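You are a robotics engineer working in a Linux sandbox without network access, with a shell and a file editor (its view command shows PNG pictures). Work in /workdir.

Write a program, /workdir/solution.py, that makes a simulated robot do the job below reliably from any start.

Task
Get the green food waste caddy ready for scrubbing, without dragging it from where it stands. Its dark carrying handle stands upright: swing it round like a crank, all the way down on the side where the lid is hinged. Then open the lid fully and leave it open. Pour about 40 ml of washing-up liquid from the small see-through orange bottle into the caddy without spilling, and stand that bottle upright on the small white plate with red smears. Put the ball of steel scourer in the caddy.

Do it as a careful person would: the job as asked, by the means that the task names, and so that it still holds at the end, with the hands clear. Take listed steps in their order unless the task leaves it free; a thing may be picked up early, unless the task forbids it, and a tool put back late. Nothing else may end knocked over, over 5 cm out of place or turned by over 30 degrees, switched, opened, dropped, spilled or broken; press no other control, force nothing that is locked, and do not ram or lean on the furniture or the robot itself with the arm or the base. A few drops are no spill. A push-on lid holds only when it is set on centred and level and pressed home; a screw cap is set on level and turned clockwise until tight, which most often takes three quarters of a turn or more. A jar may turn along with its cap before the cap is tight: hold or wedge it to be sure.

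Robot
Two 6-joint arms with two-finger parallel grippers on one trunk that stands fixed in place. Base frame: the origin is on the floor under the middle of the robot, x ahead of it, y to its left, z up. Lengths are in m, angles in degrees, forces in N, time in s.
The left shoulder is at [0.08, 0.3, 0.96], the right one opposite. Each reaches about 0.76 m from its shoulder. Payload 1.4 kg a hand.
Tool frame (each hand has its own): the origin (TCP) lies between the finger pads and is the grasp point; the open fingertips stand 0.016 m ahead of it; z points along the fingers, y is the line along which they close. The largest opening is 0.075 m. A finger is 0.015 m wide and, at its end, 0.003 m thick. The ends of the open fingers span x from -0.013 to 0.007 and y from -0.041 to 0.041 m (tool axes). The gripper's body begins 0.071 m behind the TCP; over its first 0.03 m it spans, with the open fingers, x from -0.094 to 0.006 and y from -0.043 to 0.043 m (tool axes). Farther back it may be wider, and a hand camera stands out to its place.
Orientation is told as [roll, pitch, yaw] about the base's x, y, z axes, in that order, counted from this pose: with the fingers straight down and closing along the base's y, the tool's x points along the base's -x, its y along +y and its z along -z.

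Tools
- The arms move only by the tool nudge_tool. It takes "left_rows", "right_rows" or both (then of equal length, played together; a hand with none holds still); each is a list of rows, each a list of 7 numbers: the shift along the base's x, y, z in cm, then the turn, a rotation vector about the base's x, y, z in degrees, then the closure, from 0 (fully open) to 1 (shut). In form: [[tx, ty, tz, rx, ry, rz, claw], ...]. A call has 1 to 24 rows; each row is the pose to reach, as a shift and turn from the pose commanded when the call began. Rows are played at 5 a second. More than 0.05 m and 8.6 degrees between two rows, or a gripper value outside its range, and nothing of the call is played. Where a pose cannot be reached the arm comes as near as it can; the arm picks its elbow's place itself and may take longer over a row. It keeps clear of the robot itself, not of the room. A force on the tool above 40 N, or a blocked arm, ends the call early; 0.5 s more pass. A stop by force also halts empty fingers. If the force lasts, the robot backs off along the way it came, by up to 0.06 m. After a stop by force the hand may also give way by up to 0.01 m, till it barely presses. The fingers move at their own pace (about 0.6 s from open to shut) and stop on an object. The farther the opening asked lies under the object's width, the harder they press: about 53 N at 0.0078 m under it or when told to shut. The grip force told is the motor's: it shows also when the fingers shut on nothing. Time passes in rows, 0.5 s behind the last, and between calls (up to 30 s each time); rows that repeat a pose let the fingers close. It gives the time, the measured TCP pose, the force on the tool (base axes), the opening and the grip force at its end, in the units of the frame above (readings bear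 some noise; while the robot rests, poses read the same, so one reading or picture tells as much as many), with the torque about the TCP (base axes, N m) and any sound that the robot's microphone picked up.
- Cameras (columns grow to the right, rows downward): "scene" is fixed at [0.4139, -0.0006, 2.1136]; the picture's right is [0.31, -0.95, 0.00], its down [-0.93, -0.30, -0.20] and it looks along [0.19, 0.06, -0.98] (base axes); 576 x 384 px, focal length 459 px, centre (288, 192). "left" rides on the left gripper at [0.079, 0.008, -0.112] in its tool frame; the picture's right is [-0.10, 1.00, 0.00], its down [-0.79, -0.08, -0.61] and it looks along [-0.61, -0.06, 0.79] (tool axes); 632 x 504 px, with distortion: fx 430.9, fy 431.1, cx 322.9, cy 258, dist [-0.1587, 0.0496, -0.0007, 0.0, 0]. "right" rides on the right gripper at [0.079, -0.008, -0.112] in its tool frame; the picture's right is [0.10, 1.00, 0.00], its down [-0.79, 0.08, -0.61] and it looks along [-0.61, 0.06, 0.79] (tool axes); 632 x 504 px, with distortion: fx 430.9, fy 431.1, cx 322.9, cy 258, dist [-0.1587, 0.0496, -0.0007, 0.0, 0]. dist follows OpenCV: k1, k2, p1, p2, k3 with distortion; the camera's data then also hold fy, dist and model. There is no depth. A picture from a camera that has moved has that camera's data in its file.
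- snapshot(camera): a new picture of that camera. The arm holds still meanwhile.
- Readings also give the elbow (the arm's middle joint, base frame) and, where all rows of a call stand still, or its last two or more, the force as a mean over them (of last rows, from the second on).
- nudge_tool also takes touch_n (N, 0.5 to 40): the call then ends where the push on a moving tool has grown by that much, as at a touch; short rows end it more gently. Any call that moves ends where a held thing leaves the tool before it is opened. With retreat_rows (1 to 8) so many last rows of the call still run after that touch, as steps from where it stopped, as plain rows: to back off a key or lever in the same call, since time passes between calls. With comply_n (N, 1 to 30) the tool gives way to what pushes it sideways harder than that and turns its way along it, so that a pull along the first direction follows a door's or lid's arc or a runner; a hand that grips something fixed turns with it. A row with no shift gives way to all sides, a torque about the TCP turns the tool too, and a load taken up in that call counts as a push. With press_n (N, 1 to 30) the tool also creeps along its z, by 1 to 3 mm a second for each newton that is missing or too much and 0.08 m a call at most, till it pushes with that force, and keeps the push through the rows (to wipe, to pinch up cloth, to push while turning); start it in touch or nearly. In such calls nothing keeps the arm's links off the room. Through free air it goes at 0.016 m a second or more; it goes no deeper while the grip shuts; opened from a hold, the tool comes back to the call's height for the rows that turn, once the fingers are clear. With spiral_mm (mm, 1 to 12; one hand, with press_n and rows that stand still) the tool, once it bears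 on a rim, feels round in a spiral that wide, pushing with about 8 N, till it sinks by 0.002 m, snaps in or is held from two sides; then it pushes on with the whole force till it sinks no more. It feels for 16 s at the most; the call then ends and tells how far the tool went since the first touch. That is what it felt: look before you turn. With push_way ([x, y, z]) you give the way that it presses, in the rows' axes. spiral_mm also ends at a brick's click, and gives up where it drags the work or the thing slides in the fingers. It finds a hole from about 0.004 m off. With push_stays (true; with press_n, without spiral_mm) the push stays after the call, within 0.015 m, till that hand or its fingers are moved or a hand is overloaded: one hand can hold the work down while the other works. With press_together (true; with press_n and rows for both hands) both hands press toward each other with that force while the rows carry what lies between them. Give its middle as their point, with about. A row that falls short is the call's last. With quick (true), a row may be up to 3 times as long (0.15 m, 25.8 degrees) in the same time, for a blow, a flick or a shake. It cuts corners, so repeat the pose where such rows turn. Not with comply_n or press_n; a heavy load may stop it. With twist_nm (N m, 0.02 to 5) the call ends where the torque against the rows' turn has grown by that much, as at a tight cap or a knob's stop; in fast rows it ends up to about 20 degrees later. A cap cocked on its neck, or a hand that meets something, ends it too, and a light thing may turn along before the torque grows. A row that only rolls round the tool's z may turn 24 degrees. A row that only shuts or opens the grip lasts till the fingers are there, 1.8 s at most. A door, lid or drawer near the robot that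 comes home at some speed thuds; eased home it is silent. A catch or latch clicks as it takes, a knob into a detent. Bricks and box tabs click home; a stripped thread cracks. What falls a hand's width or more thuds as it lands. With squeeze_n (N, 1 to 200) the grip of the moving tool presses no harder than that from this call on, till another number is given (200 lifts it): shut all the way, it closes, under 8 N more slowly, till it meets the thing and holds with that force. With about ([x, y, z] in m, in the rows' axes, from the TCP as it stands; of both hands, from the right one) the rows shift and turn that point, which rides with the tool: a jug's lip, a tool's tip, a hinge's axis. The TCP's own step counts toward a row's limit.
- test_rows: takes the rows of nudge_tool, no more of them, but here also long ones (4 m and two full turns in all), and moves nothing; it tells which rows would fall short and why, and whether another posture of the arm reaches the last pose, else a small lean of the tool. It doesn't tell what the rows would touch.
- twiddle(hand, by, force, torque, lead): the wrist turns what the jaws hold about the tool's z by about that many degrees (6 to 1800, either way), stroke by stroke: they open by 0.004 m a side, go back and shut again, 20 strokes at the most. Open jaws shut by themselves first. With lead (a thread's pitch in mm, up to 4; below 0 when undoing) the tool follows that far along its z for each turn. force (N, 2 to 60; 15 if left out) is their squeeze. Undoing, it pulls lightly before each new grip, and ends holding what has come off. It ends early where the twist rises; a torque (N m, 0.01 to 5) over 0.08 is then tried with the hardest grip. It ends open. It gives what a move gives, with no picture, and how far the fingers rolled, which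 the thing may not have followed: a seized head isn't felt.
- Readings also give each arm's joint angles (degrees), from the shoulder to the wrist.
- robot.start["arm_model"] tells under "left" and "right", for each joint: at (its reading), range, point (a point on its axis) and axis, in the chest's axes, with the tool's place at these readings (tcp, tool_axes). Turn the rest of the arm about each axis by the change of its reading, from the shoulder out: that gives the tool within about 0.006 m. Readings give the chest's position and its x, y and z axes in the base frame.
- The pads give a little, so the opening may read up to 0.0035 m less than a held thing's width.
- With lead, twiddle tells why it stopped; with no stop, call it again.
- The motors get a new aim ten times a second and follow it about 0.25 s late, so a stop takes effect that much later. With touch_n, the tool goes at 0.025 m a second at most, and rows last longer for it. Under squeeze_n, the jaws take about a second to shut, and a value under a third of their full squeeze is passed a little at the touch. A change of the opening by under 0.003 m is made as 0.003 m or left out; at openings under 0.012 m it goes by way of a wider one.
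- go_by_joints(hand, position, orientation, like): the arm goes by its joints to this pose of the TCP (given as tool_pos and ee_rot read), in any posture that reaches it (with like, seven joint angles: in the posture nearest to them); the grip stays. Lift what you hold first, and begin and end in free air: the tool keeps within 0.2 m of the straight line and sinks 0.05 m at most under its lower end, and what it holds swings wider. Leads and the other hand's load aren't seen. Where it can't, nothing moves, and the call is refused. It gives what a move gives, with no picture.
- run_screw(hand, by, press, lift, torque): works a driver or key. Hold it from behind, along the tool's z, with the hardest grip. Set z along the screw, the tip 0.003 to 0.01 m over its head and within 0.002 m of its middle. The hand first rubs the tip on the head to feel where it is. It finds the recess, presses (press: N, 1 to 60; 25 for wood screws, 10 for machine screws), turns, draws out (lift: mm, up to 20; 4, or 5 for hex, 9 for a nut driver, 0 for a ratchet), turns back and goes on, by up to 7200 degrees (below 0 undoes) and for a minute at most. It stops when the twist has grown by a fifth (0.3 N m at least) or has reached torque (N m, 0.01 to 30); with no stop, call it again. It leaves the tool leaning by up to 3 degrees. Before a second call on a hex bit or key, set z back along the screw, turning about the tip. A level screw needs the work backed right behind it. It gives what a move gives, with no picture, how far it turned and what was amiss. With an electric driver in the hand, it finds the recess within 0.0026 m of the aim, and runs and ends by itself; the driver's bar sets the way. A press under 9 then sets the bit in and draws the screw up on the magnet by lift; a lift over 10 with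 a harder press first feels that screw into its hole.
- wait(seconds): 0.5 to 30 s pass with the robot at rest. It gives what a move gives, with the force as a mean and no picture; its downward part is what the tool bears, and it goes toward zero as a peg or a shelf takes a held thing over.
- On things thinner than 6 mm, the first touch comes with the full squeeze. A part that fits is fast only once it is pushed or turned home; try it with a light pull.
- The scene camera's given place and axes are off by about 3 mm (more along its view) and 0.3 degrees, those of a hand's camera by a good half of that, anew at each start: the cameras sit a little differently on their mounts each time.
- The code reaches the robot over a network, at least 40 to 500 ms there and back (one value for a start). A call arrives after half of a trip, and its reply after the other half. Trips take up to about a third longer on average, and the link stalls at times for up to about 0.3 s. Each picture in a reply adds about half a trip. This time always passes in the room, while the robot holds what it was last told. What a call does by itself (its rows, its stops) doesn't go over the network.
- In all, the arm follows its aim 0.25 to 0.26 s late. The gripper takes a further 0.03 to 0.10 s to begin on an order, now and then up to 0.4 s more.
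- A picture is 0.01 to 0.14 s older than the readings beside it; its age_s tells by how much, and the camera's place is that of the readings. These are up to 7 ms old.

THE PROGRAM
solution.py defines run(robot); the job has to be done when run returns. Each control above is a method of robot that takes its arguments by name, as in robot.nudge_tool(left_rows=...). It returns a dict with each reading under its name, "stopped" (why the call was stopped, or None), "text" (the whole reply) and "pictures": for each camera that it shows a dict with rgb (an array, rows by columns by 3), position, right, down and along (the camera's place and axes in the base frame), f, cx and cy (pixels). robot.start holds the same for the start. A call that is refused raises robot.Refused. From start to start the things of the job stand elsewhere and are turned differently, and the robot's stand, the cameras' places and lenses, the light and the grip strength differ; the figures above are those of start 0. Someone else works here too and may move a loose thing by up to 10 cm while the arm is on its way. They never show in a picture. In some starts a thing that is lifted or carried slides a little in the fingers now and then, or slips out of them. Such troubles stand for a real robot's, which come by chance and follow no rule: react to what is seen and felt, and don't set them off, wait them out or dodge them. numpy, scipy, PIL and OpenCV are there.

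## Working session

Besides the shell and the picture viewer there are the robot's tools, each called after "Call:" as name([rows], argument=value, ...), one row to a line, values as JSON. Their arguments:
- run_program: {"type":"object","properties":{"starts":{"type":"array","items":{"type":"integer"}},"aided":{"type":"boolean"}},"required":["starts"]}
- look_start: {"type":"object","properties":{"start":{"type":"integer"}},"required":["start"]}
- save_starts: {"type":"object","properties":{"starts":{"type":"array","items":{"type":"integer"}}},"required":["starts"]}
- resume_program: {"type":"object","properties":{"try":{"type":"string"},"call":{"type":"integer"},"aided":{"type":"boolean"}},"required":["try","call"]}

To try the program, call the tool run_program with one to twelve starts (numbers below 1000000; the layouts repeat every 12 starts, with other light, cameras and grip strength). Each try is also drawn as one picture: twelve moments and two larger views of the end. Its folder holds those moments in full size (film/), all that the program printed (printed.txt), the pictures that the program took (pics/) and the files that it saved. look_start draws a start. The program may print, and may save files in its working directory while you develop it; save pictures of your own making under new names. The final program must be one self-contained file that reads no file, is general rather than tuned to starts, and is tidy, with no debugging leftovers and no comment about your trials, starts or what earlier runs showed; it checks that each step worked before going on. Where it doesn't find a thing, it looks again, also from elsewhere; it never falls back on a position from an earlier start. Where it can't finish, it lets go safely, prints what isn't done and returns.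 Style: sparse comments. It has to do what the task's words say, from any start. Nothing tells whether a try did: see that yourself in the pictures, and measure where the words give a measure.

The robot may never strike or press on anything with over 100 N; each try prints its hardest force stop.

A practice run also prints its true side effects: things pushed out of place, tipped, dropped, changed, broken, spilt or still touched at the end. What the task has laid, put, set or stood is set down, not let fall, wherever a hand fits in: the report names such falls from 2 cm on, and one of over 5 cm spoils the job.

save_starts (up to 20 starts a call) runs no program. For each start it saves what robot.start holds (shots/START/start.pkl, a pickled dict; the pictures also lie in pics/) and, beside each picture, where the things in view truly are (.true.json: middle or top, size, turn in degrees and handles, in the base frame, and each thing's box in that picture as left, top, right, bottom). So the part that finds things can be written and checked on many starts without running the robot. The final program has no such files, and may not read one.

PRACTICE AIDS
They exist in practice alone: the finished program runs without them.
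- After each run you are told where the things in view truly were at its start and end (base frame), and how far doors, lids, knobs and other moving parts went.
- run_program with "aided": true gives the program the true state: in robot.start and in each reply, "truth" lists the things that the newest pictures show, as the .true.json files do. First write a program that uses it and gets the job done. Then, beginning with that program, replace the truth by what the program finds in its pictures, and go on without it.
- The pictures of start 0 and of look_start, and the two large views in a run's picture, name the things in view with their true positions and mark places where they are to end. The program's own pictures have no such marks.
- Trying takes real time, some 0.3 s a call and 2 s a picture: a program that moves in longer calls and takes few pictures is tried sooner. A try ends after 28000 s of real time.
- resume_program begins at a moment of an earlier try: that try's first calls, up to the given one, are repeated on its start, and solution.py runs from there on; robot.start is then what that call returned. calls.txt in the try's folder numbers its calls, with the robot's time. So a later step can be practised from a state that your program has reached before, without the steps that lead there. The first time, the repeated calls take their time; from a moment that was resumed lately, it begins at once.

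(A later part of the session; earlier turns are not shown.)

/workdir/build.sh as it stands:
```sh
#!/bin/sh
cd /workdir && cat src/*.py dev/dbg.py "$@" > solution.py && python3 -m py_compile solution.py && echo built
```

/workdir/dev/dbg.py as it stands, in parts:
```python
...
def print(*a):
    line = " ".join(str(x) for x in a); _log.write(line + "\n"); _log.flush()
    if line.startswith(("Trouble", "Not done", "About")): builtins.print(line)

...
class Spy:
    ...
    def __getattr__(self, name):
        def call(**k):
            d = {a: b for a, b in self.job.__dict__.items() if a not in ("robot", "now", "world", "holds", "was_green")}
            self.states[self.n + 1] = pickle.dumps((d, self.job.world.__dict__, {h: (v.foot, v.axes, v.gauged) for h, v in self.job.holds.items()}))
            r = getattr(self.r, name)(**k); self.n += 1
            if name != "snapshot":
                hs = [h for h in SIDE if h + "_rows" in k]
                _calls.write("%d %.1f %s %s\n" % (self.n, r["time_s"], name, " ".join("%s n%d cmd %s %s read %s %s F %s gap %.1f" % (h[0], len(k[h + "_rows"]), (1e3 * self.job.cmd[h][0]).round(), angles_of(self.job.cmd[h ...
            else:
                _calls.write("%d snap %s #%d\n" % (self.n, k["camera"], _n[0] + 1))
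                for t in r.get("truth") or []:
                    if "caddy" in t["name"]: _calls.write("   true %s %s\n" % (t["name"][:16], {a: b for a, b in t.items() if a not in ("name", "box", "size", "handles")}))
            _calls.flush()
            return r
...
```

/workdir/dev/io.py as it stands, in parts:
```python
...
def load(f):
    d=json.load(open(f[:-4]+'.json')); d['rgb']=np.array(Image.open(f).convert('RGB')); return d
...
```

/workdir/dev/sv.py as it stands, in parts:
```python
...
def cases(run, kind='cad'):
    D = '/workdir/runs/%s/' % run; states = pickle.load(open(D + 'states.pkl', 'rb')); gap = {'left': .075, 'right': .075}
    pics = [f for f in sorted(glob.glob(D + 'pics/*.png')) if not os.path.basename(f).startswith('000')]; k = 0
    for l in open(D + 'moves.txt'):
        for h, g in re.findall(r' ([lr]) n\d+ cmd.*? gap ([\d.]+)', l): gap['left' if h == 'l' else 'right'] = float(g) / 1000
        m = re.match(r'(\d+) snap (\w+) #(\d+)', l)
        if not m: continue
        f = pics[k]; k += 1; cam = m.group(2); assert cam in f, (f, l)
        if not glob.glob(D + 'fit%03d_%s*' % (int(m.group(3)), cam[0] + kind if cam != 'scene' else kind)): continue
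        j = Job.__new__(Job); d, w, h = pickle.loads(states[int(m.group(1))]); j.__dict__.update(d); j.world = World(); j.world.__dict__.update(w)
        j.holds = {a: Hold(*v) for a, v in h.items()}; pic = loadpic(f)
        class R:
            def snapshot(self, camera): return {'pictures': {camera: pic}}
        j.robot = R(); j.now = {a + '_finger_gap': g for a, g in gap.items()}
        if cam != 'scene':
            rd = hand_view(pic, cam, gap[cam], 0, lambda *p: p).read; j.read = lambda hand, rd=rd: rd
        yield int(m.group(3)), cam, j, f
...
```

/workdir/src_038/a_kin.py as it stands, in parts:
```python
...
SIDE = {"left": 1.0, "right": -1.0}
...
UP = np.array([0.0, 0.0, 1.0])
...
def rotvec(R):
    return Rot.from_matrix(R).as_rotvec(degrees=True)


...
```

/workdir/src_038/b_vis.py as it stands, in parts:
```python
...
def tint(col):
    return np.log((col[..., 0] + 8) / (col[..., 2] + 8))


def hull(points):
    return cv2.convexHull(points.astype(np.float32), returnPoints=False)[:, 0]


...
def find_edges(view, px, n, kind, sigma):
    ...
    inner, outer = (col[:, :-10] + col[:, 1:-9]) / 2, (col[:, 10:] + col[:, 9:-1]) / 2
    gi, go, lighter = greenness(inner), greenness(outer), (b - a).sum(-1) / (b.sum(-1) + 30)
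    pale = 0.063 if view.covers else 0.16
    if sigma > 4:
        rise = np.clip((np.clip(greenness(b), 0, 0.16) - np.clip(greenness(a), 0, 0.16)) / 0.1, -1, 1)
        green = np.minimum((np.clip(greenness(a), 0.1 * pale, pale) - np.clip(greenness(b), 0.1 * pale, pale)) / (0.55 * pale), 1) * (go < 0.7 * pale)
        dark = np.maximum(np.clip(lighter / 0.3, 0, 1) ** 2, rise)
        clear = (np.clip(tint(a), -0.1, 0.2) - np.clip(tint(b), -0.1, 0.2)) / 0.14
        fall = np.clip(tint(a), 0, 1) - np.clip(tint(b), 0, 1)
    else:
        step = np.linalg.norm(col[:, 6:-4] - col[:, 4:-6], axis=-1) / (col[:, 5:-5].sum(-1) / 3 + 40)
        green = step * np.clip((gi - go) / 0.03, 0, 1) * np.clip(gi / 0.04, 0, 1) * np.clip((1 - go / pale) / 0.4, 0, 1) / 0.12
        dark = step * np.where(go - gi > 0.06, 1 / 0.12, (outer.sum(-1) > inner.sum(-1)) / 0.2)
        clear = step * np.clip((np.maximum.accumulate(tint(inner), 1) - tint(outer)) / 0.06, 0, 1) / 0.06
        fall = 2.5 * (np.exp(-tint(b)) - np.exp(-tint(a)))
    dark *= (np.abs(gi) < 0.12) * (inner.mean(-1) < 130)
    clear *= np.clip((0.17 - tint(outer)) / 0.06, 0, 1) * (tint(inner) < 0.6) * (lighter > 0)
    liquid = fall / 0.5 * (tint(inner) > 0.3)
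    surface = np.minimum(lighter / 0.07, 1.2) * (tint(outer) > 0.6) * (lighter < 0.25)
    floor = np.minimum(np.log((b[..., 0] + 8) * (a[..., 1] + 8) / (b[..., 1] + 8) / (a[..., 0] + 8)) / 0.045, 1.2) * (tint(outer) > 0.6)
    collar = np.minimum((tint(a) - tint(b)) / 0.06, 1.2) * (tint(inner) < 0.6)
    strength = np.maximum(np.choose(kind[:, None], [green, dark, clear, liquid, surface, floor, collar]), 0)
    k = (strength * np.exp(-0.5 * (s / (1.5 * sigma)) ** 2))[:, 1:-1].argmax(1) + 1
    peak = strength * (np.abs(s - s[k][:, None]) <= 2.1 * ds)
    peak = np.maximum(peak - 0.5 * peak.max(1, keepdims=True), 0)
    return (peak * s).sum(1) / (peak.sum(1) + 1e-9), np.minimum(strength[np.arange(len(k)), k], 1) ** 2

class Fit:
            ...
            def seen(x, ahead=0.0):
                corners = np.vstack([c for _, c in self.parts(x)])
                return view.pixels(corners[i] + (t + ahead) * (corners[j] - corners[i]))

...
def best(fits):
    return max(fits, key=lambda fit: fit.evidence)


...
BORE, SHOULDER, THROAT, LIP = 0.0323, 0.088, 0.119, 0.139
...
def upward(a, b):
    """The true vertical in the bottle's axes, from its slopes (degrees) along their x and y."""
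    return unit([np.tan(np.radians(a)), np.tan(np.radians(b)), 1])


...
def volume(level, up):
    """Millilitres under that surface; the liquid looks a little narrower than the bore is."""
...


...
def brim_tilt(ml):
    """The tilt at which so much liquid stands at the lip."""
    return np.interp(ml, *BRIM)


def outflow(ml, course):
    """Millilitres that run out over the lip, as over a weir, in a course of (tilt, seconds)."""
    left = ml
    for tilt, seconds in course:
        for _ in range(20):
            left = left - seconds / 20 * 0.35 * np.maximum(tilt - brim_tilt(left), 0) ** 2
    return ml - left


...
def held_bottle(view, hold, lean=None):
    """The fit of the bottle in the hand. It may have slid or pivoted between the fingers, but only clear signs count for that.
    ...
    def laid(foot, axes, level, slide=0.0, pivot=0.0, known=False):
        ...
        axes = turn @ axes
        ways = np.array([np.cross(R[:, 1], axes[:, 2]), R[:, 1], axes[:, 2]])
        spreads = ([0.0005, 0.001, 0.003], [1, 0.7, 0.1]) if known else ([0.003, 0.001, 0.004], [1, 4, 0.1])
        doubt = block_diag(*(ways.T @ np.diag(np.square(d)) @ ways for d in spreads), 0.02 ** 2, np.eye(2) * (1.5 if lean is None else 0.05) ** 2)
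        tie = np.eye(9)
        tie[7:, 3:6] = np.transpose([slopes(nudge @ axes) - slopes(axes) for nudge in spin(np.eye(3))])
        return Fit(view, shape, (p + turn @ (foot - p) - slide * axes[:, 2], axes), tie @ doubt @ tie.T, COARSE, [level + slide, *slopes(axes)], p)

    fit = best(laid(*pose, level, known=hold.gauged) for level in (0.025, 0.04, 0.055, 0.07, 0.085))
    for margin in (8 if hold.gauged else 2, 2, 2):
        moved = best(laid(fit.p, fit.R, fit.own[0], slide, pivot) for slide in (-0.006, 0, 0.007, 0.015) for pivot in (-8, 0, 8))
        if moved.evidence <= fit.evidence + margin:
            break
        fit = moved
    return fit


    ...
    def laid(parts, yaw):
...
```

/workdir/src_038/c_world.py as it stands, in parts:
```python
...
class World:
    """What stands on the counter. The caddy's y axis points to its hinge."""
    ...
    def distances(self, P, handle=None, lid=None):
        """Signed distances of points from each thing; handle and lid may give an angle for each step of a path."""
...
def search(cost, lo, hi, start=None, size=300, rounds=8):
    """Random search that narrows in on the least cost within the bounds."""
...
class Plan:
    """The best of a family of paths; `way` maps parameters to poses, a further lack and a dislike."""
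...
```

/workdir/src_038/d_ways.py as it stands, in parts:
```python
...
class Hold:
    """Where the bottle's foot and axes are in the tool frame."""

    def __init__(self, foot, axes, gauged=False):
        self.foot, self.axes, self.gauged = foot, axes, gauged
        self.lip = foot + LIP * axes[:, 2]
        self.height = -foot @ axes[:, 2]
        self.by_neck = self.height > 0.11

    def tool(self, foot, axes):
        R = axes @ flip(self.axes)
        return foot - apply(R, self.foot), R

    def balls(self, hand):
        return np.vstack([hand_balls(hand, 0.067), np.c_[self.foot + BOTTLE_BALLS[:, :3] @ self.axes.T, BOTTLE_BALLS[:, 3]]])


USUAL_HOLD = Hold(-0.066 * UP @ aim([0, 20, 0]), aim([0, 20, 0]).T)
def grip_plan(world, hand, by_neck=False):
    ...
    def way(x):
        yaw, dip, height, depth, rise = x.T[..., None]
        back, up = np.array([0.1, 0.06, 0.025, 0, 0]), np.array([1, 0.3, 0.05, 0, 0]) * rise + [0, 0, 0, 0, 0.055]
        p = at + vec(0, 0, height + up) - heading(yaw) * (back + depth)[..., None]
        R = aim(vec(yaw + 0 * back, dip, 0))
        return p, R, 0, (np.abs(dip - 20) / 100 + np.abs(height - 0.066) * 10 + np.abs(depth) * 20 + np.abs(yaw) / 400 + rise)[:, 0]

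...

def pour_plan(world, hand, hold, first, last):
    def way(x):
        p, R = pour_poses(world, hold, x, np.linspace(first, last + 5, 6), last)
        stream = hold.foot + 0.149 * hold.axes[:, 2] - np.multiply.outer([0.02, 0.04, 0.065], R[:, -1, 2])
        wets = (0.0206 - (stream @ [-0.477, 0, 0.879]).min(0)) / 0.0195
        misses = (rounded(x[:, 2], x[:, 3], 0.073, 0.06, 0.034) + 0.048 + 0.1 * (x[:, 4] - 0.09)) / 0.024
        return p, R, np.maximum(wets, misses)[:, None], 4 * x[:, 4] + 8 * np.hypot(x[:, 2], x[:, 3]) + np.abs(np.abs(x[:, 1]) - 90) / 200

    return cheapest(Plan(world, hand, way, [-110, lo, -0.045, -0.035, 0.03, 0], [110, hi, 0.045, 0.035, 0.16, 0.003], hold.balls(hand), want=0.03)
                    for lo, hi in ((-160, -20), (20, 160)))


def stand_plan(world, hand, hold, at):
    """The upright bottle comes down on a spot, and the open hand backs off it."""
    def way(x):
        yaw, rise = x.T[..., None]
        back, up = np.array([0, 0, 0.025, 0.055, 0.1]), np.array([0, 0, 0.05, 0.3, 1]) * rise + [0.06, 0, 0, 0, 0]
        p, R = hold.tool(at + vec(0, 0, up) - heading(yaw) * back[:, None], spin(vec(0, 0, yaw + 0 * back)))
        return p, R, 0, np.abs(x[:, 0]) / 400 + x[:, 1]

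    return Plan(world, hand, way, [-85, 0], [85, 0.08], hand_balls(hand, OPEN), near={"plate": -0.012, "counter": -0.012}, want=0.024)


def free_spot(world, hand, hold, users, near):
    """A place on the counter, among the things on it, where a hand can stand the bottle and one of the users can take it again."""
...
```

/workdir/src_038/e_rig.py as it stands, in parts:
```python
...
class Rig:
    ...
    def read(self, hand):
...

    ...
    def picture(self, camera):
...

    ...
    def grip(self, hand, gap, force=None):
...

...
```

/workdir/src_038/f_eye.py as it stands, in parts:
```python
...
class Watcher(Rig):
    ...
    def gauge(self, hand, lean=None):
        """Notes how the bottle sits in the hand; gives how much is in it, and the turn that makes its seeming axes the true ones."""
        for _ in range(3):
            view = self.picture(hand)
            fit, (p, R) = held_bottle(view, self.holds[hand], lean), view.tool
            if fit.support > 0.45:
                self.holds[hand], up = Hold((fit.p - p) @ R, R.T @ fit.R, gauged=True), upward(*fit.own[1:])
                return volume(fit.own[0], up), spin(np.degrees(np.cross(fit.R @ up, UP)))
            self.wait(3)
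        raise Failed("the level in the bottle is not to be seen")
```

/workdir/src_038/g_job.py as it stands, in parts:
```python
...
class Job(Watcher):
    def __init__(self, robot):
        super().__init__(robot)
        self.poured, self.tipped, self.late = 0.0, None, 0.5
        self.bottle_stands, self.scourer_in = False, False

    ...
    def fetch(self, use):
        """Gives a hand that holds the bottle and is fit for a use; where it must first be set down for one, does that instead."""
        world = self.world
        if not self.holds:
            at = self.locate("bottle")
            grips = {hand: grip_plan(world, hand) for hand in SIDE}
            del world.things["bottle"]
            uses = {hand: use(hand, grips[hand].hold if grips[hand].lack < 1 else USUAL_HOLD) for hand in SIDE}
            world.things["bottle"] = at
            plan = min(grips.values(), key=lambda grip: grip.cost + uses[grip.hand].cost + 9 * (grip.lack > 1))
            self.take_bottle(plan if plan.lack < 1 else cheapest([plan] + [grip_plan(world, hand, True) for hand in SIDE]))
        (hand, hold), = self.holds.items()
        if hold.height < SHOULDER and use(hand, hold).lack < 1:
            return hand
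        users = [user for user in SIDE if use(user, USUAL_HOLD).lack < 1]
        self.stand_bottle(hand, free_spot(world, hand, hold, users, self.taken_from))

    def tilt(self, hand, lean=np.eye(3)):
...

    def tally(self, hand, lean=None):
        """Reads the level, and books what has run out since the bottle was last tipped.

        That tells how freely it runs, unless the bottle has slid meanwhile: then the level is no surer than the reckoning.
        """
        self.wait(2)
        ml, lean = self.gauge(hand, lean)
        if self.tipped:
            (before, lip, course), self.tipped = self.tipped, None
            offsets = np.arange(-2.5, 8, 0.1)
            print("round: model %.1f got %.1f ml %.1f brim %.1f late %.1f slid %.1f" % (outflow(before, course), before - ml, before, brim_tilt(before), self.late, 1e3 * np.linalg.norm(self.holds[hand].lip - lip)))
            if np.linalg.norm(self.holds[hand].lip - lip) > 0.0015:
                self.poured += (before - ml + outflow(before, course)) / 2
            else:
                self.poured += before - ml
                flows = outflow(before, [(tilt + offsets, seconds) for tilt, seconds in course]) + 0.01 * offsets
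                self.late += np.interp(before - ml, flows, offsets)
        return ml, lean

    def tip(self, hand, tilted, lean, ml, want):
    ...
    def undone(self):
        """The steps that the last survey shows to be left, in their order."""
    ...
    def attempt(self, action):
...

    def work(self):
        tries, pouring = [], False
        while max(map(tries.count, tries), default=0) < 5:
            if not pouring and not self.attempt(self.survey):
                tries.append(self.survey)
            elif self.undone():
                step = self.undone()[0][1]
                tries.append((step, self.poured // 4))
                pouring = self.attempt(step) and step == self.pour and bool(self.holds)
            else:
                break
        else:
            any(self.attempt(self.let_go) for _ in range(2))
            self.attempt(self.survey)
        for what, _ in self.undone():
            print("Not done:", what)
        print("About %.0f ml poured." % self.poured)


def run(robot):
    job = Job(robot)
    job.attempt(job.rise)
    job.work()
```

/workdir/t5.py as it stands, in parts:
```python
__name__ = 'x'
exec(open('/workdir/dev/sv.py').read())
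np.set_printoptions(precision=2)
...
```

```bash
cd /workdir && cat > dev/gv.py <<'EOF'
# offline re-run of all gauges of runs, chaining hold and lean
_argv = __import__('sys').argv[1:]; __name__ = 'x'
exec(open('/workdir/dev/sv.py').read())
RES = {}
for run in _argv:
    out = []; lean = None; lastR = None; hold = None; seen = set(); lastn = -9; res = RES[run] = {}
    for n, cam, j, f in cases(run, 'gau'):
        if n in seen: continue
        seen.add(n)
        if cam not in j.holds: continue
        was = j.holds[cam].level is not None
        if hold is not None and was: j.holds[cam] = hold
        else: j.holds[cam].level = None
        R = j.read(cam)[1]
        if lastR is None or np.linalg.norm(rotvec(R @ lastR.T)) > 7 or not was or n - lastn > 1: lean = None
        fixed = lean is not None
        j.wait = lambda s: None
        try: ml, lean = j.gauge(cam, lean)
        except Failed: out.append('%d:FAIL%d' % (n, 100 * last[0].support)); continue
        lastR = R; lastn = n; hold = j.holds[cam]; ft = last[0]
        tl = j.tilt(cam, lean); res[n] = ml, tl - j.tilt(cam)
        out.append('%s%.1f%s/%d' % ('=' * fixed, ml, 'u' * int(tl < 20), 100 * ft.support))
    print(run[2:3] + '_' + run[-2:], ' '.join(out), flush=True)
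    pickle.dump(res, open('/workdir/runs/%s/gv.pkl' % run, 'wb'))
EOF
python3 - <<'EOF'
def sub(f, a, b):
    s = open(f).read(); assert s.count(a) == 1, (f, a, s.count(a)); open(f, 'w').write(s.replace(a, b))
V, D, E, J = 'src/b_vis.py', 'src/d_ways.py', 'src/f_eye.py', 'src/g_job.py'
sub(D, '''    """Where the bottle's foot and axes are in the tool frame."""

    def __init__(self, foot, axes, gauged=False):
        self.foot, self.axes, self.gauged = foot, axes, gauged''', '''    """Where the bottle's foot and axes are in the tool frame, and the level in it once a picture has shown them."""

    def __init__(self, foot, axes, level=None):
        self.foot, self.axes, self.level = foot, axes, level''')
sub(V, '''    fit = best(laid(*pose, level, known=hold.gauged) for level in (0.025, 0.04, 0.055, 0.07, 0.085))
    for margin in (8 if hold.gauged else 2, 2, 2):''', '''    known = hold.level is not None
    fit = best(laid(*pose, level, known=known) for level in (hold.level - np.arange(0, 0.02, 0.006) if known else np.arange(0.025, 0.09, 0.015)))
    for margin in (8 if known else 2, 2, 2):''')
sub(E, 'R.T @ fit.R, gauged=True)', 'R.T @ fit.R, fit.own[0])')
sub('dev/dbg.py', 'v.gauged', 'v.level')
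sub('dev/sv.py', "j.holds = {a: Hold(*v) for a, v in h.items()}", "j.holds = {a: Hold(v[0], v[1], None if v[2] is False else v[2]) for a, v in h.items()}")
EOF
cat > gvall.sh <<'EOF'
(python3 dev/gv.py 037_start55 037_start48 037_start53 035_start58 024_start66 038_start72 038_start73 038_start74 038_start75 > /tmp/a.txt & python3 dev/gv.py 038_start76 038_start77 038_start78 038_start79 038_start80 038_start81 038_start82 038_start83 > /tmp/b.txt; wait); cat /tmp/a.txt /tmp/b.txt
EOF
sh gvall.sh
python3 - <<'EOF'
def sub(f, a, b):
    s = open(f).read(); assert s.count(a) == 1, (f, a, s.count(a)); open(f, 'w').write(s.replace(a, b))
V = '/workdir/src/b_vis.py'
sub(V, "        fall = np.clip(tint(a), 0, 1) - np.clip(tint(b), 0, 1)\n", "")
sub(V, "        fall = 2.5 * (np.exp(-tint(b)) - np.exp(-tint(a)))\n", "")
sub(V, "    liquid = fall / 0.5 * (tint(inner) > 0.3)\n", "    liquid = (warmth(a) - warmth(b)) / (0.3 if sigma > 4 else 0.2) * (warmth(inner) > 0.36)\n")
sub(V, "def hull(points):", '''def warmth(col):
    return np.clip(np.log((col[..., 0] + 8) ** 2 / (col[..., 1] + 8) / (col[..., 2] + 8)), 0.15, 0.8)


def hull(points):''')
EOF
echo; sh gvall.sh
```

```text
7_55 261.0u/72 =261.0u/72 266.6/54 =255.9/54 =210.2/50 202.7u/67
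7_48 298.8u/81 =298.3u/81 300.0/78 =281.5/80 =266.0/77 =257.7/77 256.4u/79
7_53 270.7u/74 =270.9u/73 272.3/69 =261.6/68 =241.2/68 =228.6/68 227.8u/74
5_58 216.1u/66 219.1/75 =209.6/72 =189.5/71 =176.4/74 173.3u/69 =173.1u/70
4_66 222.6u/67 222.7/75 =210.4/77 =189.3/80 =180.3/81 180.1u/81
8_72 221.0u/67 212.6/79 =200.0/78 =180.3/80 =172.9/82 174.6u/76
8_73 276.5u/72 281.7/69 =272.5/62 =272.6/62 268.3/56 =257.1/55 =249.1/52 =238.2/52 235.8u/66
8_74 244.7u/78 246.2u/75 249.9/75 =238.4/74 =219.0/72 =211.3/73 204.4u/78
8_75 267.7u/62 269.9/70 =252.1/68 =240.7/69 =217.3/65 221.3u/73
8_76 297.3u/78 298.8/69 =282.4/70 =264.4/71 =258.3/70 255.5u/81
8_77 290.5u/79 292.8/65 =280.8/59 =260.3/54 =252.8/55 253.6u/73
8_78 257.1u/61 30:FAIL45 259.9u/72 34:FAIL40 256.4u/70 38:FAIL41 39:FAIL37 225.4u/68 227.3/46 =215.7/46 =218.5/47
8_79 258.6u/76 261.8/76 =248.2/76 =231.5/79 =216.4/76 214.3u/82
8_80 293.3u/59 291.1/49 =278.3/50 =261.7/59 =250.0/52 253.9u/72
8_81 270.9u/71 273.6/71 =255.2/66 =242.0/61 =235.2/69 231.9u/77
8_82 277.5u/66 280.5/73 =264.4/74 =248.7/76 =240.3/77 237.5u/83
8_83 234.4u/81 236.7/59 =229.9/58 =204.1/59 =196.6/58 193.6u/83

7_55 259.5u/82 =259.5u/82 267.4/57 =256.6/57 =216.5/52 206.5u/79
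7_48 299.9u/88 =299.6u/88 301.5/87 =282.5/90 =267.2/88 =259.2/88 258.0u/86
7_53 271.9u/82 =271.8u/82 272.9/76 =261.8/76 =241.0/73 =228.5/73 228.3u/82
5_58 216.6u/73 220.1/81 =210.5/79 =190.4/77 =177.0/78 174.0u/78 =174.1u/78
4_66 223.0u/71 224.3/80 =212.2/82 =191.5/83 =182.5/83 181.3u/86
8_72 202.2u/80 213.3/81 =201.0/80 =181.3/81 =173.6/83 182.9u/82
8_73 277.0u/78 284.8/79 =272.8/73 =272.7/73 268.1/65 =256.5/65 =249.5/61 =240.3/61 237.1u/70
8_74 245.4u/88 246.9u/85 250.7/80 =238.8/80 =219.2/78 =211.2/78 205.7u/86
8_75 264.8u/66 268.5/82 =250.6/81 =238.8/78 =228.5/77 221.8u/79
8_76 297.9u/83 299.5/77 =282.9/79 =265.1/80 =258.9/79 256.6u/89
8_77 291.5u/84 293.6/80 =282.2/75 =260.2/66 =252.6/66 254.3u/80
8_78 257.3u/70 263.5/57 260.9u/81 265.0/59 257.1u/79 263.1/54 =240.3/51 226.2u/77 226.6/53 =215.3/53 =218.0/51
8_79 259.2u/83 263.4/84 =250.1/84 =233.2/85 =217.9/83 215.2u/91
8_80 293.7u/68 293.9/64 =281.8/65 =264.9/73 =254.2/66 252.1u/78
8_81 271.7u/74 275.6/82 =257.0/81 =243.7/76 =237.1/82 233.5u/83
8_82 278.6u/73 281.6/83 =265.5/84 =249.7/85 =241.2/85 238.3u/86
8_83 235.0u/89 240.2/67 =233.5/66 =207.6/68 =200.0/68 194.2u/87
```

```bash
cd /workdir && grep gauge runs/038_start72/log.txt | cut -c1-130; cat > t6.py <<'EOF'
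_argv = __import__('sys').argv[1:]; __name__ = 'x'
exec(open('/workdir/dev/sv.py').read())
ims = []
for a in _argv:
    run, want = a.split(':')
    for n, cam, j, f in cases(run, 'gau'):
        if n != int(want): continue
        if j.holds[cam].level is True: j.holds[cam].level = 0.075
        v = j.picture(cam); fit = held_bottle(v, j.holds[cam]); p, R = v.tool
        print(a, 'ml %.1f sup %.2f' % (volume(fit.own[0], upward(*fit.own[1:])), fit.support), 1e3 * (p - fit.p) @ fit.R, np.degrees(np.arcsin(-fit.R[:, 2] @ R[:, 2])), fit.own[1:])
        im = (255 * (np.clip(v.img, 0, 255) / 255) ** .7).astype(np.uint8)
        for q, k in zip(fit.px, fit.hits): cv2.circle(im, tuple(int(c) for c in np.round(q)), 1, (255, 0, 0) if k > .3 else (0, 0, 255), -1)
        ims.append(im[::-1, ::-1][40:, 130:500]); break
Image.fromarray(np.hstack(ims)).save('m.png')
EOF
python3 t6.py $(grep gauge runs/038_start72/log.txt | sed -n '1p;2p;$p' | sed 's/#\([0-9]*\).*/038_start72:\1/') 038_start75:32
```

```text
#22 t106 gauge sup 0.68 tcp [-4.8 -0.2 86.2 12.4] lev 65.0 ml 221.0 tilt 2.1 (thought 2.3) gap 67.0
#24 t119 gauge sup 0.80 tcp [-7.6 -0.  82.2  8.8] lev 63.0 ml 212.7 tilt 55.5 (thought 55.8) gap 67.0
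#25 t137 gauge sup 0.79 tcp [-7.6  0.1 82.1  9. ] lev 59.2 ml 199.9 tilt 55.7 (thought 55.9) gap 67.0
#26 t153 gauge sup 0.80 tcp [-7.5  0.  82.2  9.1] lev 53.4 ml 180.5 tilt 54.8 (thought 55.0) gap 67.0
#27 t169 gauge sup 0.83 tcp [-7.4 -0.  82.2  9.2] lev 51.2 ml 173.1 tilt 55.1 (thought 55.3) gap 67.0
#28 t179 gauge sup 0.76 tcp [-7.9 -0.3 83.2 10.2] lev 51.7 ml 174.7 tilt 2.8 (thought 1.5) gap 67.0
038_start72:22 ml 202.2 sup 0.80 [-12.1   0.6  78.3] 8.835236436124413 [-0.5 -0.5]
038_start72:24 ml 213.4 sup 0.82 [-7.6 -0.  82.2] 8.78135967144111 [ -4.2 -55.3]
038_start72:28 ml 183.0 sup 0.82 [-6.1 -0.4 85.9] 13.328073038152024 [ 6.  -0.3]
038_start75:32 ml 229.6 sup 0.77 [-1.1 -0.  66.7] 24.357296153905928 [ -8.7 -49.6]
```

View /workdir/m.png

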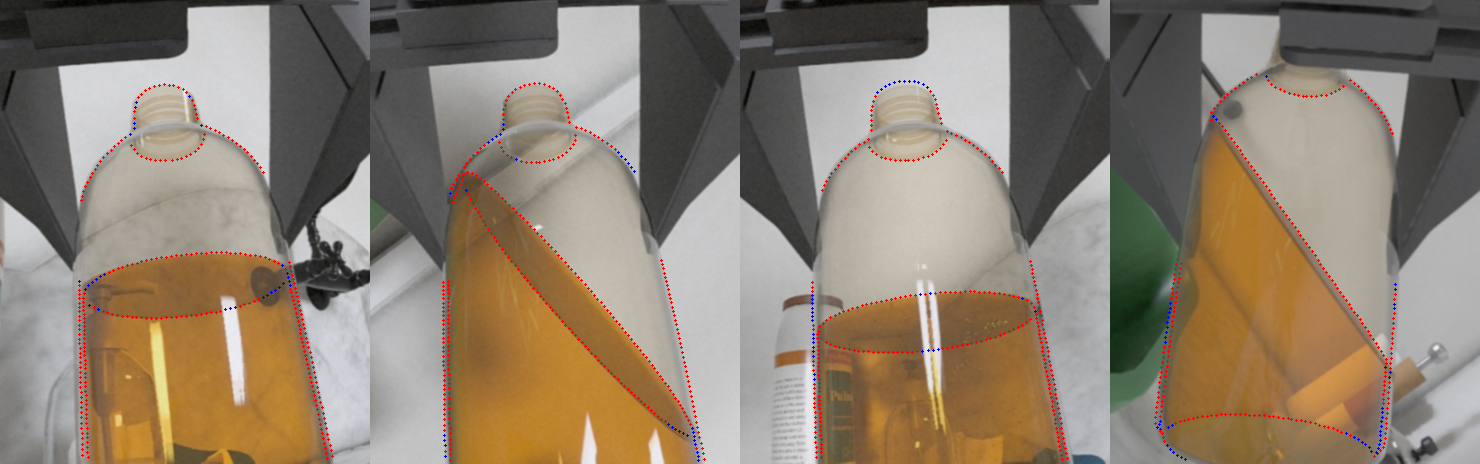

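```bash
cd /workdir && cat > dev/flow.py <<'EOF'
__name__ = 'x'
exec(open('/workdir/dev/sv.py').read())
from scipy.optimize import least_squares
def rounds(run):
    res = pickle.load(open('/workdir/runs/%s/gv.pkl' % run, 'rb')); out = []; course = None; lastn = None; lean0 = 0
    for l in open('/workdir/runs/%s/log.txt' % run):
        m = re.match(r'#(\d+) t\d+ gauge', l)
        if m: prev, lastn = lastn, int(m.group(1))
        m = re.search(r'seeming ([\d.]+) leaned ([\d.]+) course (.*)', l)
        if m: lean0 = float(m.group(2)) - float(m.group(1)); course = np.array([c.split('/') for c in m.group(3).split()], float)
        m = re.search(r'round:.* late (\S+) slid (\S+)', l)
        if m and float(m.group(2)) < 1.5 and prev in res and lastn in res:
            c = course.copy(); c[:, 0] += -float(m.group(1)) - lean0 + res[prev][1]
            out.append((res[prev][0], res[prev][0] - res[lastn][0], c))
    return out
DATA = {r: rounds(r) for r in sorted(os.path.basename(os.path.dirname(f)) for f in glob.glob('/workdir/runs/*/gv.pkl'))}
DATA = {r: d for r, d in DATA.items() if len(d) > 1}
def model(ml, c, k, n, off, slope, tail, lag=0.0):
    left = ml; c = np.r_[c, [[c[-1, 0], tail]]]; q = 0
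    for t, s in c:
        for _ in range(12):
            want = k * (max(t + off + slope * (left - 240) / 40 - brim_tilt(left), 0) / 4) ** n
            q += (want - q) * min(1, s / 12 / max(lag, 1e-3)); left -= s / 12 * q
    return ml - left + q * lag
def fit(free, x0):
    names = ['k', 'n', 'off', 'slope', 'tail', 'lag']
    def res(x):
        P = dict(x0, **dict(zip(free, x))); offs = x[len(free):]
        return np.r_[[model(ml, c, **dict(P, off=P['off'] + o)) - got for d, o in zip(DATA.values(), offs) for ml, got, c in d], offs * 1.0]
    r = least_squares(res, np.r_[[x0[f] for f in free], np.zeros(len(DATA))])
    e = r.fun[:-len(DATA)]; print(dict(zip(free, r.x.round(2))), 'rms %.2f max %.1f' % (np.sqrt((e ** 2).mean()), np.abs(e).max()), 'offs', r.x[len(free):].round(1)); return e
X0 = dict(k=5.6, n=2, off=0, slope=0, tail=0.6, lag=0)
for free in (['off'], ['off', 'k'], ['off', 'k', 'slope'], ['off', 'k', 'n', 'slope'], ['off', 'k', 'n', 'slope', 'tail']): e = fit(free, X0)
i = 0
for r, d in DATA.items():
    print(r, ' | '.join('%.0f got %.1f e%+.1f peak %.1f' % (ml, got, e[i + k], c[-1, 0] - brim_tilt(ml)) for k, (ml, got, c) in enumerate(d))); i += len(d)
EOF
python3 dev/flow.py
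```

```text
{'off': np.float64(-0.1)} rms 1.91 max 6.0 offs [-0.2 -0.9  1.1 -0.6 -0.5 -0.2 -0.7 -0.3  0.3  1.   0.9  0.2 -0.5  0.4  0.7 -0.8]
{'off': np.float64(0.66), 'k': np.float64(3.58)} rms 1.77 max 5.5 offs [-0.2 -0.9  1.  -0.6 -0.2 -0.2 -0.8 -0.3  0.3  0.9  0.9  0.1 -0.5  0.4  0.7 -0.8]
{'off': np.float64(0.61), 'k': np.float64(3.64), 'slope': np.float64(0.39)} rms 1.68 max 6.1 offs [ 0.2 -0.4  0.7 -0.7 -0.1  0.3 -0.9 -0.2  0.3  0.6  0.6  0.2 -0.8  0.3  0.5 -0.6]
{'off': np.float64(-0.77), 'k': np.float64(6.35), 'n': np.float64(1.25), 'slope': np.float64(0.33)} rms 1.65 max 6.3 offs [ 0.1 -0.5  0.7 -0.6  0.1  0.2 -0.9 -0.2  0.2  0.7  0.7  0.1 -0.8  0.3  0.5 -0.6]
{'off': np.float64(-0.91), 'k': np.float64(5.18), 'n': np.float64(1.19), 'slope': np.float64(0.33), 'tail': np.float64(1.68)} rms 1.63 max 6.3 offs [ 0.1 -0.5  0.8 -0.7  0.1  0.2 -0.9 -0.2  0.2  0.7  0.7  0.2 -0.8  0.3  0.5 -0.6]
024_start66 224 got 12.1 e+0.3 peak 3.8 | 212 got 20.7 e-0.8 peak 5.1 | 191 got 9.0 e+0.6 peak 3.5
035_start58 220 got 9.5 e-0.2 peak 3.9 | 211 got 20.2 e-0.6 peak 5.9 | 190 got 13.4 e+1.0 peak 5.1
037_start48 302 got 19.0 e+0.4 peak 4.2 | 283 got 15.3 e+0.1 peak 3.2 | 267 got 8.1 e-0.7 peak 1.8
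037_start53 273 got 11.1 e+0.0 peak 3.9 | 262 got 20.7 e+0.6 peak 6.6 | 241 got 12.6 e-0.5 peak 4.4
037_start55 267 got 10.8 e-0.4 peak 2.9 | 257 got 40.1 e+0.3 peak 8.4
038_start72 213 got 12.3 e-0.2 peak 3.7 | 201 got 19.7 e-0.4 peak 4.9 | 181 got 7.6 e+0.6 peak 3.2
038_start73 268 got 11.7 e+0.6 peak 4.9 | 249 got 9.1 e-0.4 peak 4.0
038_start74 251 got 11.9 e+0.1 peak 3.7 | 239 got 19.7 e-1.2 peak 5.5 | 219 got 8.0 e+1.1 peak 3.4
038_start75 268 got 17.9 e-2.8 peak 3.9 | 251 got 11.8 e+0.9 peak 3.7 | 239 got 10.2 e+2.0 peak 3.3
038_start76 300 got 16.6 e+1.0 peak 3.7 | 283 got 17.9 e-0.6 peak 3.8 | 265 got 6.1 e-0.6 peak 1.6
038_start77 294 got 11.5 e+6.3 peak 3.8 | 282 got 22.0 e-5.2 peak 3.5 | 260 got 7.5 e-0.9 peak 1.6
038_start79 263 got 13.2 e-0.2 peak 3.5 | 250 got 17.0 e+3.0 peak 4.9 | 233 got 15.3 e-3.3 peak 3.7
038_start80 294 got 12.1 e-0.0 peak 4.2 | 282 got 17.0 e+0.1 peak 5.8 | 265 got 10.6 e+0.0 peak 4.2
038_start81 276 got 18.6 e-1.6 peak 4.1 | 257 got 13.3 e+0.0 peak 3.6 | 244 got 6.6 e+1.7 peak 2.7
038_start82 282 got 16.1 e+0.1 peak 3.9 | 266 got 15.8 e+0.2 peak 4.0 | 250 got 8.5 e-0.4 peak 2.7
038_start83 240 got 6.7 e+1.7 peak 3.6 | 233 got 25.8 e-1.9 peak 6.5 | 208 got 7.6 e+0.8 peak 4.2
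```

```bash
cd /workdir && for s in 72 73 74 75 76 77 79 80 81 82 83; do echo -n "$s "; grep -m1 gauge runs/038_start$s/log.txt | cut -c1-60; done; python3 - <<'EOF'
def sub(f, a, b):
    s = open(f).read(); assert s.count(a) == 1, (f, a, s.count(a)); open(f, 'w').write(s.replace(a, b))
V, D, E, J = 'src/b_vis.py', 'src/d_ways.py', 'src/f_eye.py', 'src/g_job.py'
sub(V, 'seconds / 20 * 0.35 *', 'seconds / 20 * 0.24 *')
sub(J, 'self.poured, self.tipped, self.late = 0.0, None, 0.5', 'self.poured, self.tipped, self.late = 0.0, None, 1.0')
sub(J, '''                self.poured += before - ml
                flows = outflow(before, [(tilt + offsets, seconds) for tilt, seconds in course]) + 0.01 * offsets
                self.late += np.interp(before - ml, flows, offsets)
''', '''                flows = outflow(before, [(tilt + offsets, seconds) for tilt, seconds in course]) + 0.01 * offsets
                self.late += np.interp(before - ml, flows, offsets) * (0.6 if self.poured > 3 else 0.9)
                self.poured += before - ml
''')
sub(D, 'np.abs(height - 0.066) * 10 +', 'np.abs(height - 0.063) * 20 +')
sub(D, '''    return Plan(world, hand, way, [-85, 0], [85, 0.08]''', '''    return Plan(world, hand, way, [-85, 0], [85, 0.08]''')
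sub(D, '''        return p, R, np.maximum(wets, misses)[:, None],''', '''        return p, R, np.maximum(np.maximum(wets, misses), slips)[:, None],''')
sub(D, '''def pour_plan(world, hand, hold, first, last):
''', '''def pour_plan(world, hand, hold, first, last):
    """The stream has to clear the fingers and the rim, and the grip must be well under the bottle's shoulder."""
    slips = (hold.height - 0.072) / 0.009

''')
sub(J, '''            plan = min(grips.values(), key=lambda grip: grip.cost + uses[grip.hand].cost + 9 * (grip.lack > 1))''',
       '''            plan = min(grips.values(), key=lambda grip: grip.cost + min(uses[grip.hand].cost, 2) + 9 * (grip.lack > 1))''')
sub(J, 'if hold.height < SHOULDER and use(hand, hold).lack < 1:', 'if use(hand, hold).lack < 1:')
s = open(J).read()
i = s.index('    def work(self):')
s = s[:i] + '''    def work(self):
        """Surveys the things and takes the first step that is left, till none is or one keeps failing."""
        tries, pouring = [], False
        while True:
            seen = pouring or self.attempt(self.survey)
            if seen and not self.undone():
                return
            step = self.undone()[0][1] if seen else self.survey
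            tries.append((step, self.poured // 4))
            if tries.count(tries[-1]) > 6:
                return
            pouring = seen and self.attempt(step) and step == self.pour and bool(self.holds)


def run(robot):
    job = Job(robot)
    job.attempt(job.rise)
    job.work()
    if job.undone():
        any(job.attempt(job.let_go) for _ in range(2))
        job.attempt(job.survey)
    for what, _ in job.undone():
        print("Not done:", what)
    print("About %.0f ml poured." % job.poured)
'''
open(J, 'w').write(s)
sub(E, '''        for _ in range(3):
            view = self.picture(hand)''', '''        for least in (0.45, 0.45, 0.35):
            view = self.picture(hand)''')
sub(E, 'if fit.support > 0.45:', 'if fit.support > least:')
EOF
cat t.py; cat > t7.py <<'EOF'
__name__ = 'x'
exec(open('/workdir/dev/sv.py').read())
np.set_printoptions(precision=3)
st = pickle.load(open('runs/038_start78/states.pkl', 'rb'))
d, w, h = pickle.loads(st[235]); W = World(); W.__dict__.update(w); hold = Hold(*h['right'])
for users in (SIDE, ['right']):
  for hd in (hold, USUAL_HOLD):
    try: print(free_spot(W, 'right', hd, users, d['taken_from']))
    except Failed as e: print(e)
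print(W.arms)
print({k: v.round(3) for k, v in W.distances(d['taken_from'] + np.outer([0.01, 0.06, 0.11, 0.16], UP)).items()})
EOF
python3 t7.py
```

```text
72 #22 t106 gauge sup 0.68 tcp [-4.8 -0.2 86.2 12.4] lev 65.0 m
73 #22 t132 gauge sup 0.72 tcp [-0.9 -0.7 64.5 20.8] lev 81.0 m
74 #21 t114 gauge sup 0.78 tcp [ 0.  -0.5 65.3 20. ] lev 71.8 m
75 #27 t167 gauge sup 0.62 tcp [-1.1  0.5 66.5 24.4] lev 78.4 m
76 #22 t108 gauge sup 0.79 tcp [ 0.6 -0.1 63.4 19.5] lev 86.9 m
77 #22 t113 gauge sup 0.79 tcp [ 1.9 -0.5 67.4 19.9] lev 85.0 m
79 #21 t120 gauge sup 0.77 tcp [ 0.6  0.2 65.1 20.3] lev 75.8 m
80 #22 t97 gauge sup 0.59 tcp [ 1.2  0.2 77.  24.7] lev 85.8 ml
81 #22 t96 gauge sup 0.71 tcp [-0.2 -0.3 67.9 20.7] lev 79.3 ml
82 #22 t112 gauge sup 0.67 tcp [-0.3 -0.5 64.8 20.9] lev 81.3 m
83 #22 t112 gauge sup 0.82 tcp [ 1.1  0.1 65.1 20.1] lev 68.8 m
import sys
src=open('/workdir/dev/feas.py').read(); exec(src[:src.index("if __name__")])
for i in eval(sys.argv[1]):
    w,b,pl,s=mk(L[i]); w.handle,w.lid=94.,108.; t=time.time()
    grips={h:grip_plan(w,h) for h in SIDE}; neck=grip_plan(w,'right',True); del w.things['bottle']
    uses={h:pour_plan(w,h,grips[h].hold if grips[h].lack<1 else USUAL_HOLD,52,84) for h in SIDE}
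    plan=min(grips.values(), key=lambda g: g.cost+uses[g.hand].cost+9*(g.lack>1))
    if plan.lack>1: plan=neck
    h=plan.hand; line='%d grip %s %.2f h %.0f dip %.0f | uses %s'%(i,h[0],plan.lack,plan.hold.height*1e3,plan.x[1],{k[0]:round(v.lack,2) for k,v in uses.items()})
    if plan.hold.by_neck or uses[h].lack>1:
        users=[u for u in SIDE if pour_plan(w,u,USUAL_HOLD,52,84).lack<1]
        try:
            sp=free_spot(w,h,plan.hold,users,b); line+=' relay %s users %s stand %.2f'%(sp,users,stand_plan(w,h,plan.hold,sp).lack)
            w.things['bottle']=sp; grips={h:grip_plan(w,h) for h in SIDE}; del w.things['bottle']
            uses={h:pour_plan(w,h,grips[h].hold if grips[h].lack<1 else USUAL_HOLD,52,84) for h in SIDE}
            plan=min(grips.values(), key=lambda g: g.cost+uses[g.hand].cost+9*(g.lack>1)); h=plan.hand
            line+=' regrip %s %.2f h %.0f use %.2f'%(h[0],plan.lack,plan.hold.height*1e3,uses[h].lack)
        except Failed as e: print(line,e); continue
    pp=uses[h]; p,R=pour_poses(w,plan.hold,pp.x[None],np.array([52.]),84); tp=(p[0,0],R[0,0])
    line+=' x %s'%pp.x
    try: r=route(w,h,plan.poses()[4],tp,plan.hold.balls(h),plan.hold); line+=' route ok'
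    except Failed as e: line+=' ROUTE FAIL'
    sp=stand_plan(w,h,plan.hold,pl+[0,0,.007]); line+=' stand %.2f'%sp.lack
    if sp.lack<1:
      try: r=route(w,h,tp,sp.poses()[0],plan.hold.balls(h),plan.hold); line+=' route ok'
      except Failed as e: line+=' ROUTE FAIL'
    print(line,'%.0fs'%(time.time()-t),flush=True)
there is no free spot for the bottle
there is no free spot for the bottle
there is no free spot for the bottle
there is no free spot for the bottle
{'left': array([[0.232, 0.304, 1.142, 0.045],
       [0.221, 0.309, 1.219, 0.085],
       [0.123, 0.364, 1.159, 0.025],
       [0.168, 0.334, 1.282, 0.08 ],
       [0.128, 0.321, 1.343, 0.06 ],
       [0.036, 0.292, 1.263, 0.07 ]]), 'right': array([[ 0.373, -0.418,  1.139,  0.045],
       [ 0.334, -0.407,  1.207,  0.085],
       [ 0.257, -0.379,  1.109,  0.025],
       [ 0.258, -0.387,  1.243,  0.08 ],
       [ 0.197, -0.36 ,  1.275,  0.06 ],
       [ 0.087, -0.312,  1.237,  0.07 ]])}
{'counter': array([0.01, 0.06, 0.11, 0.16]), 'room': array([0.179, 0.179, 0.179, 0.179]), 'plate': array([0.05 , 0.064, 0.103, 0.149]), 'scourer': array([0.525, 0.526, 0.532, 0.542]), 'canister': array([0.194, 0.194, 0.194, 0.194]), 'body': array([0.275, 0.271, 0.262, 0.259]), 'lid': array([0.357, 0.337, 0.323, 0.315]), 'handle': array([0.263, 0.245, 0.236, 0.236])}
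```

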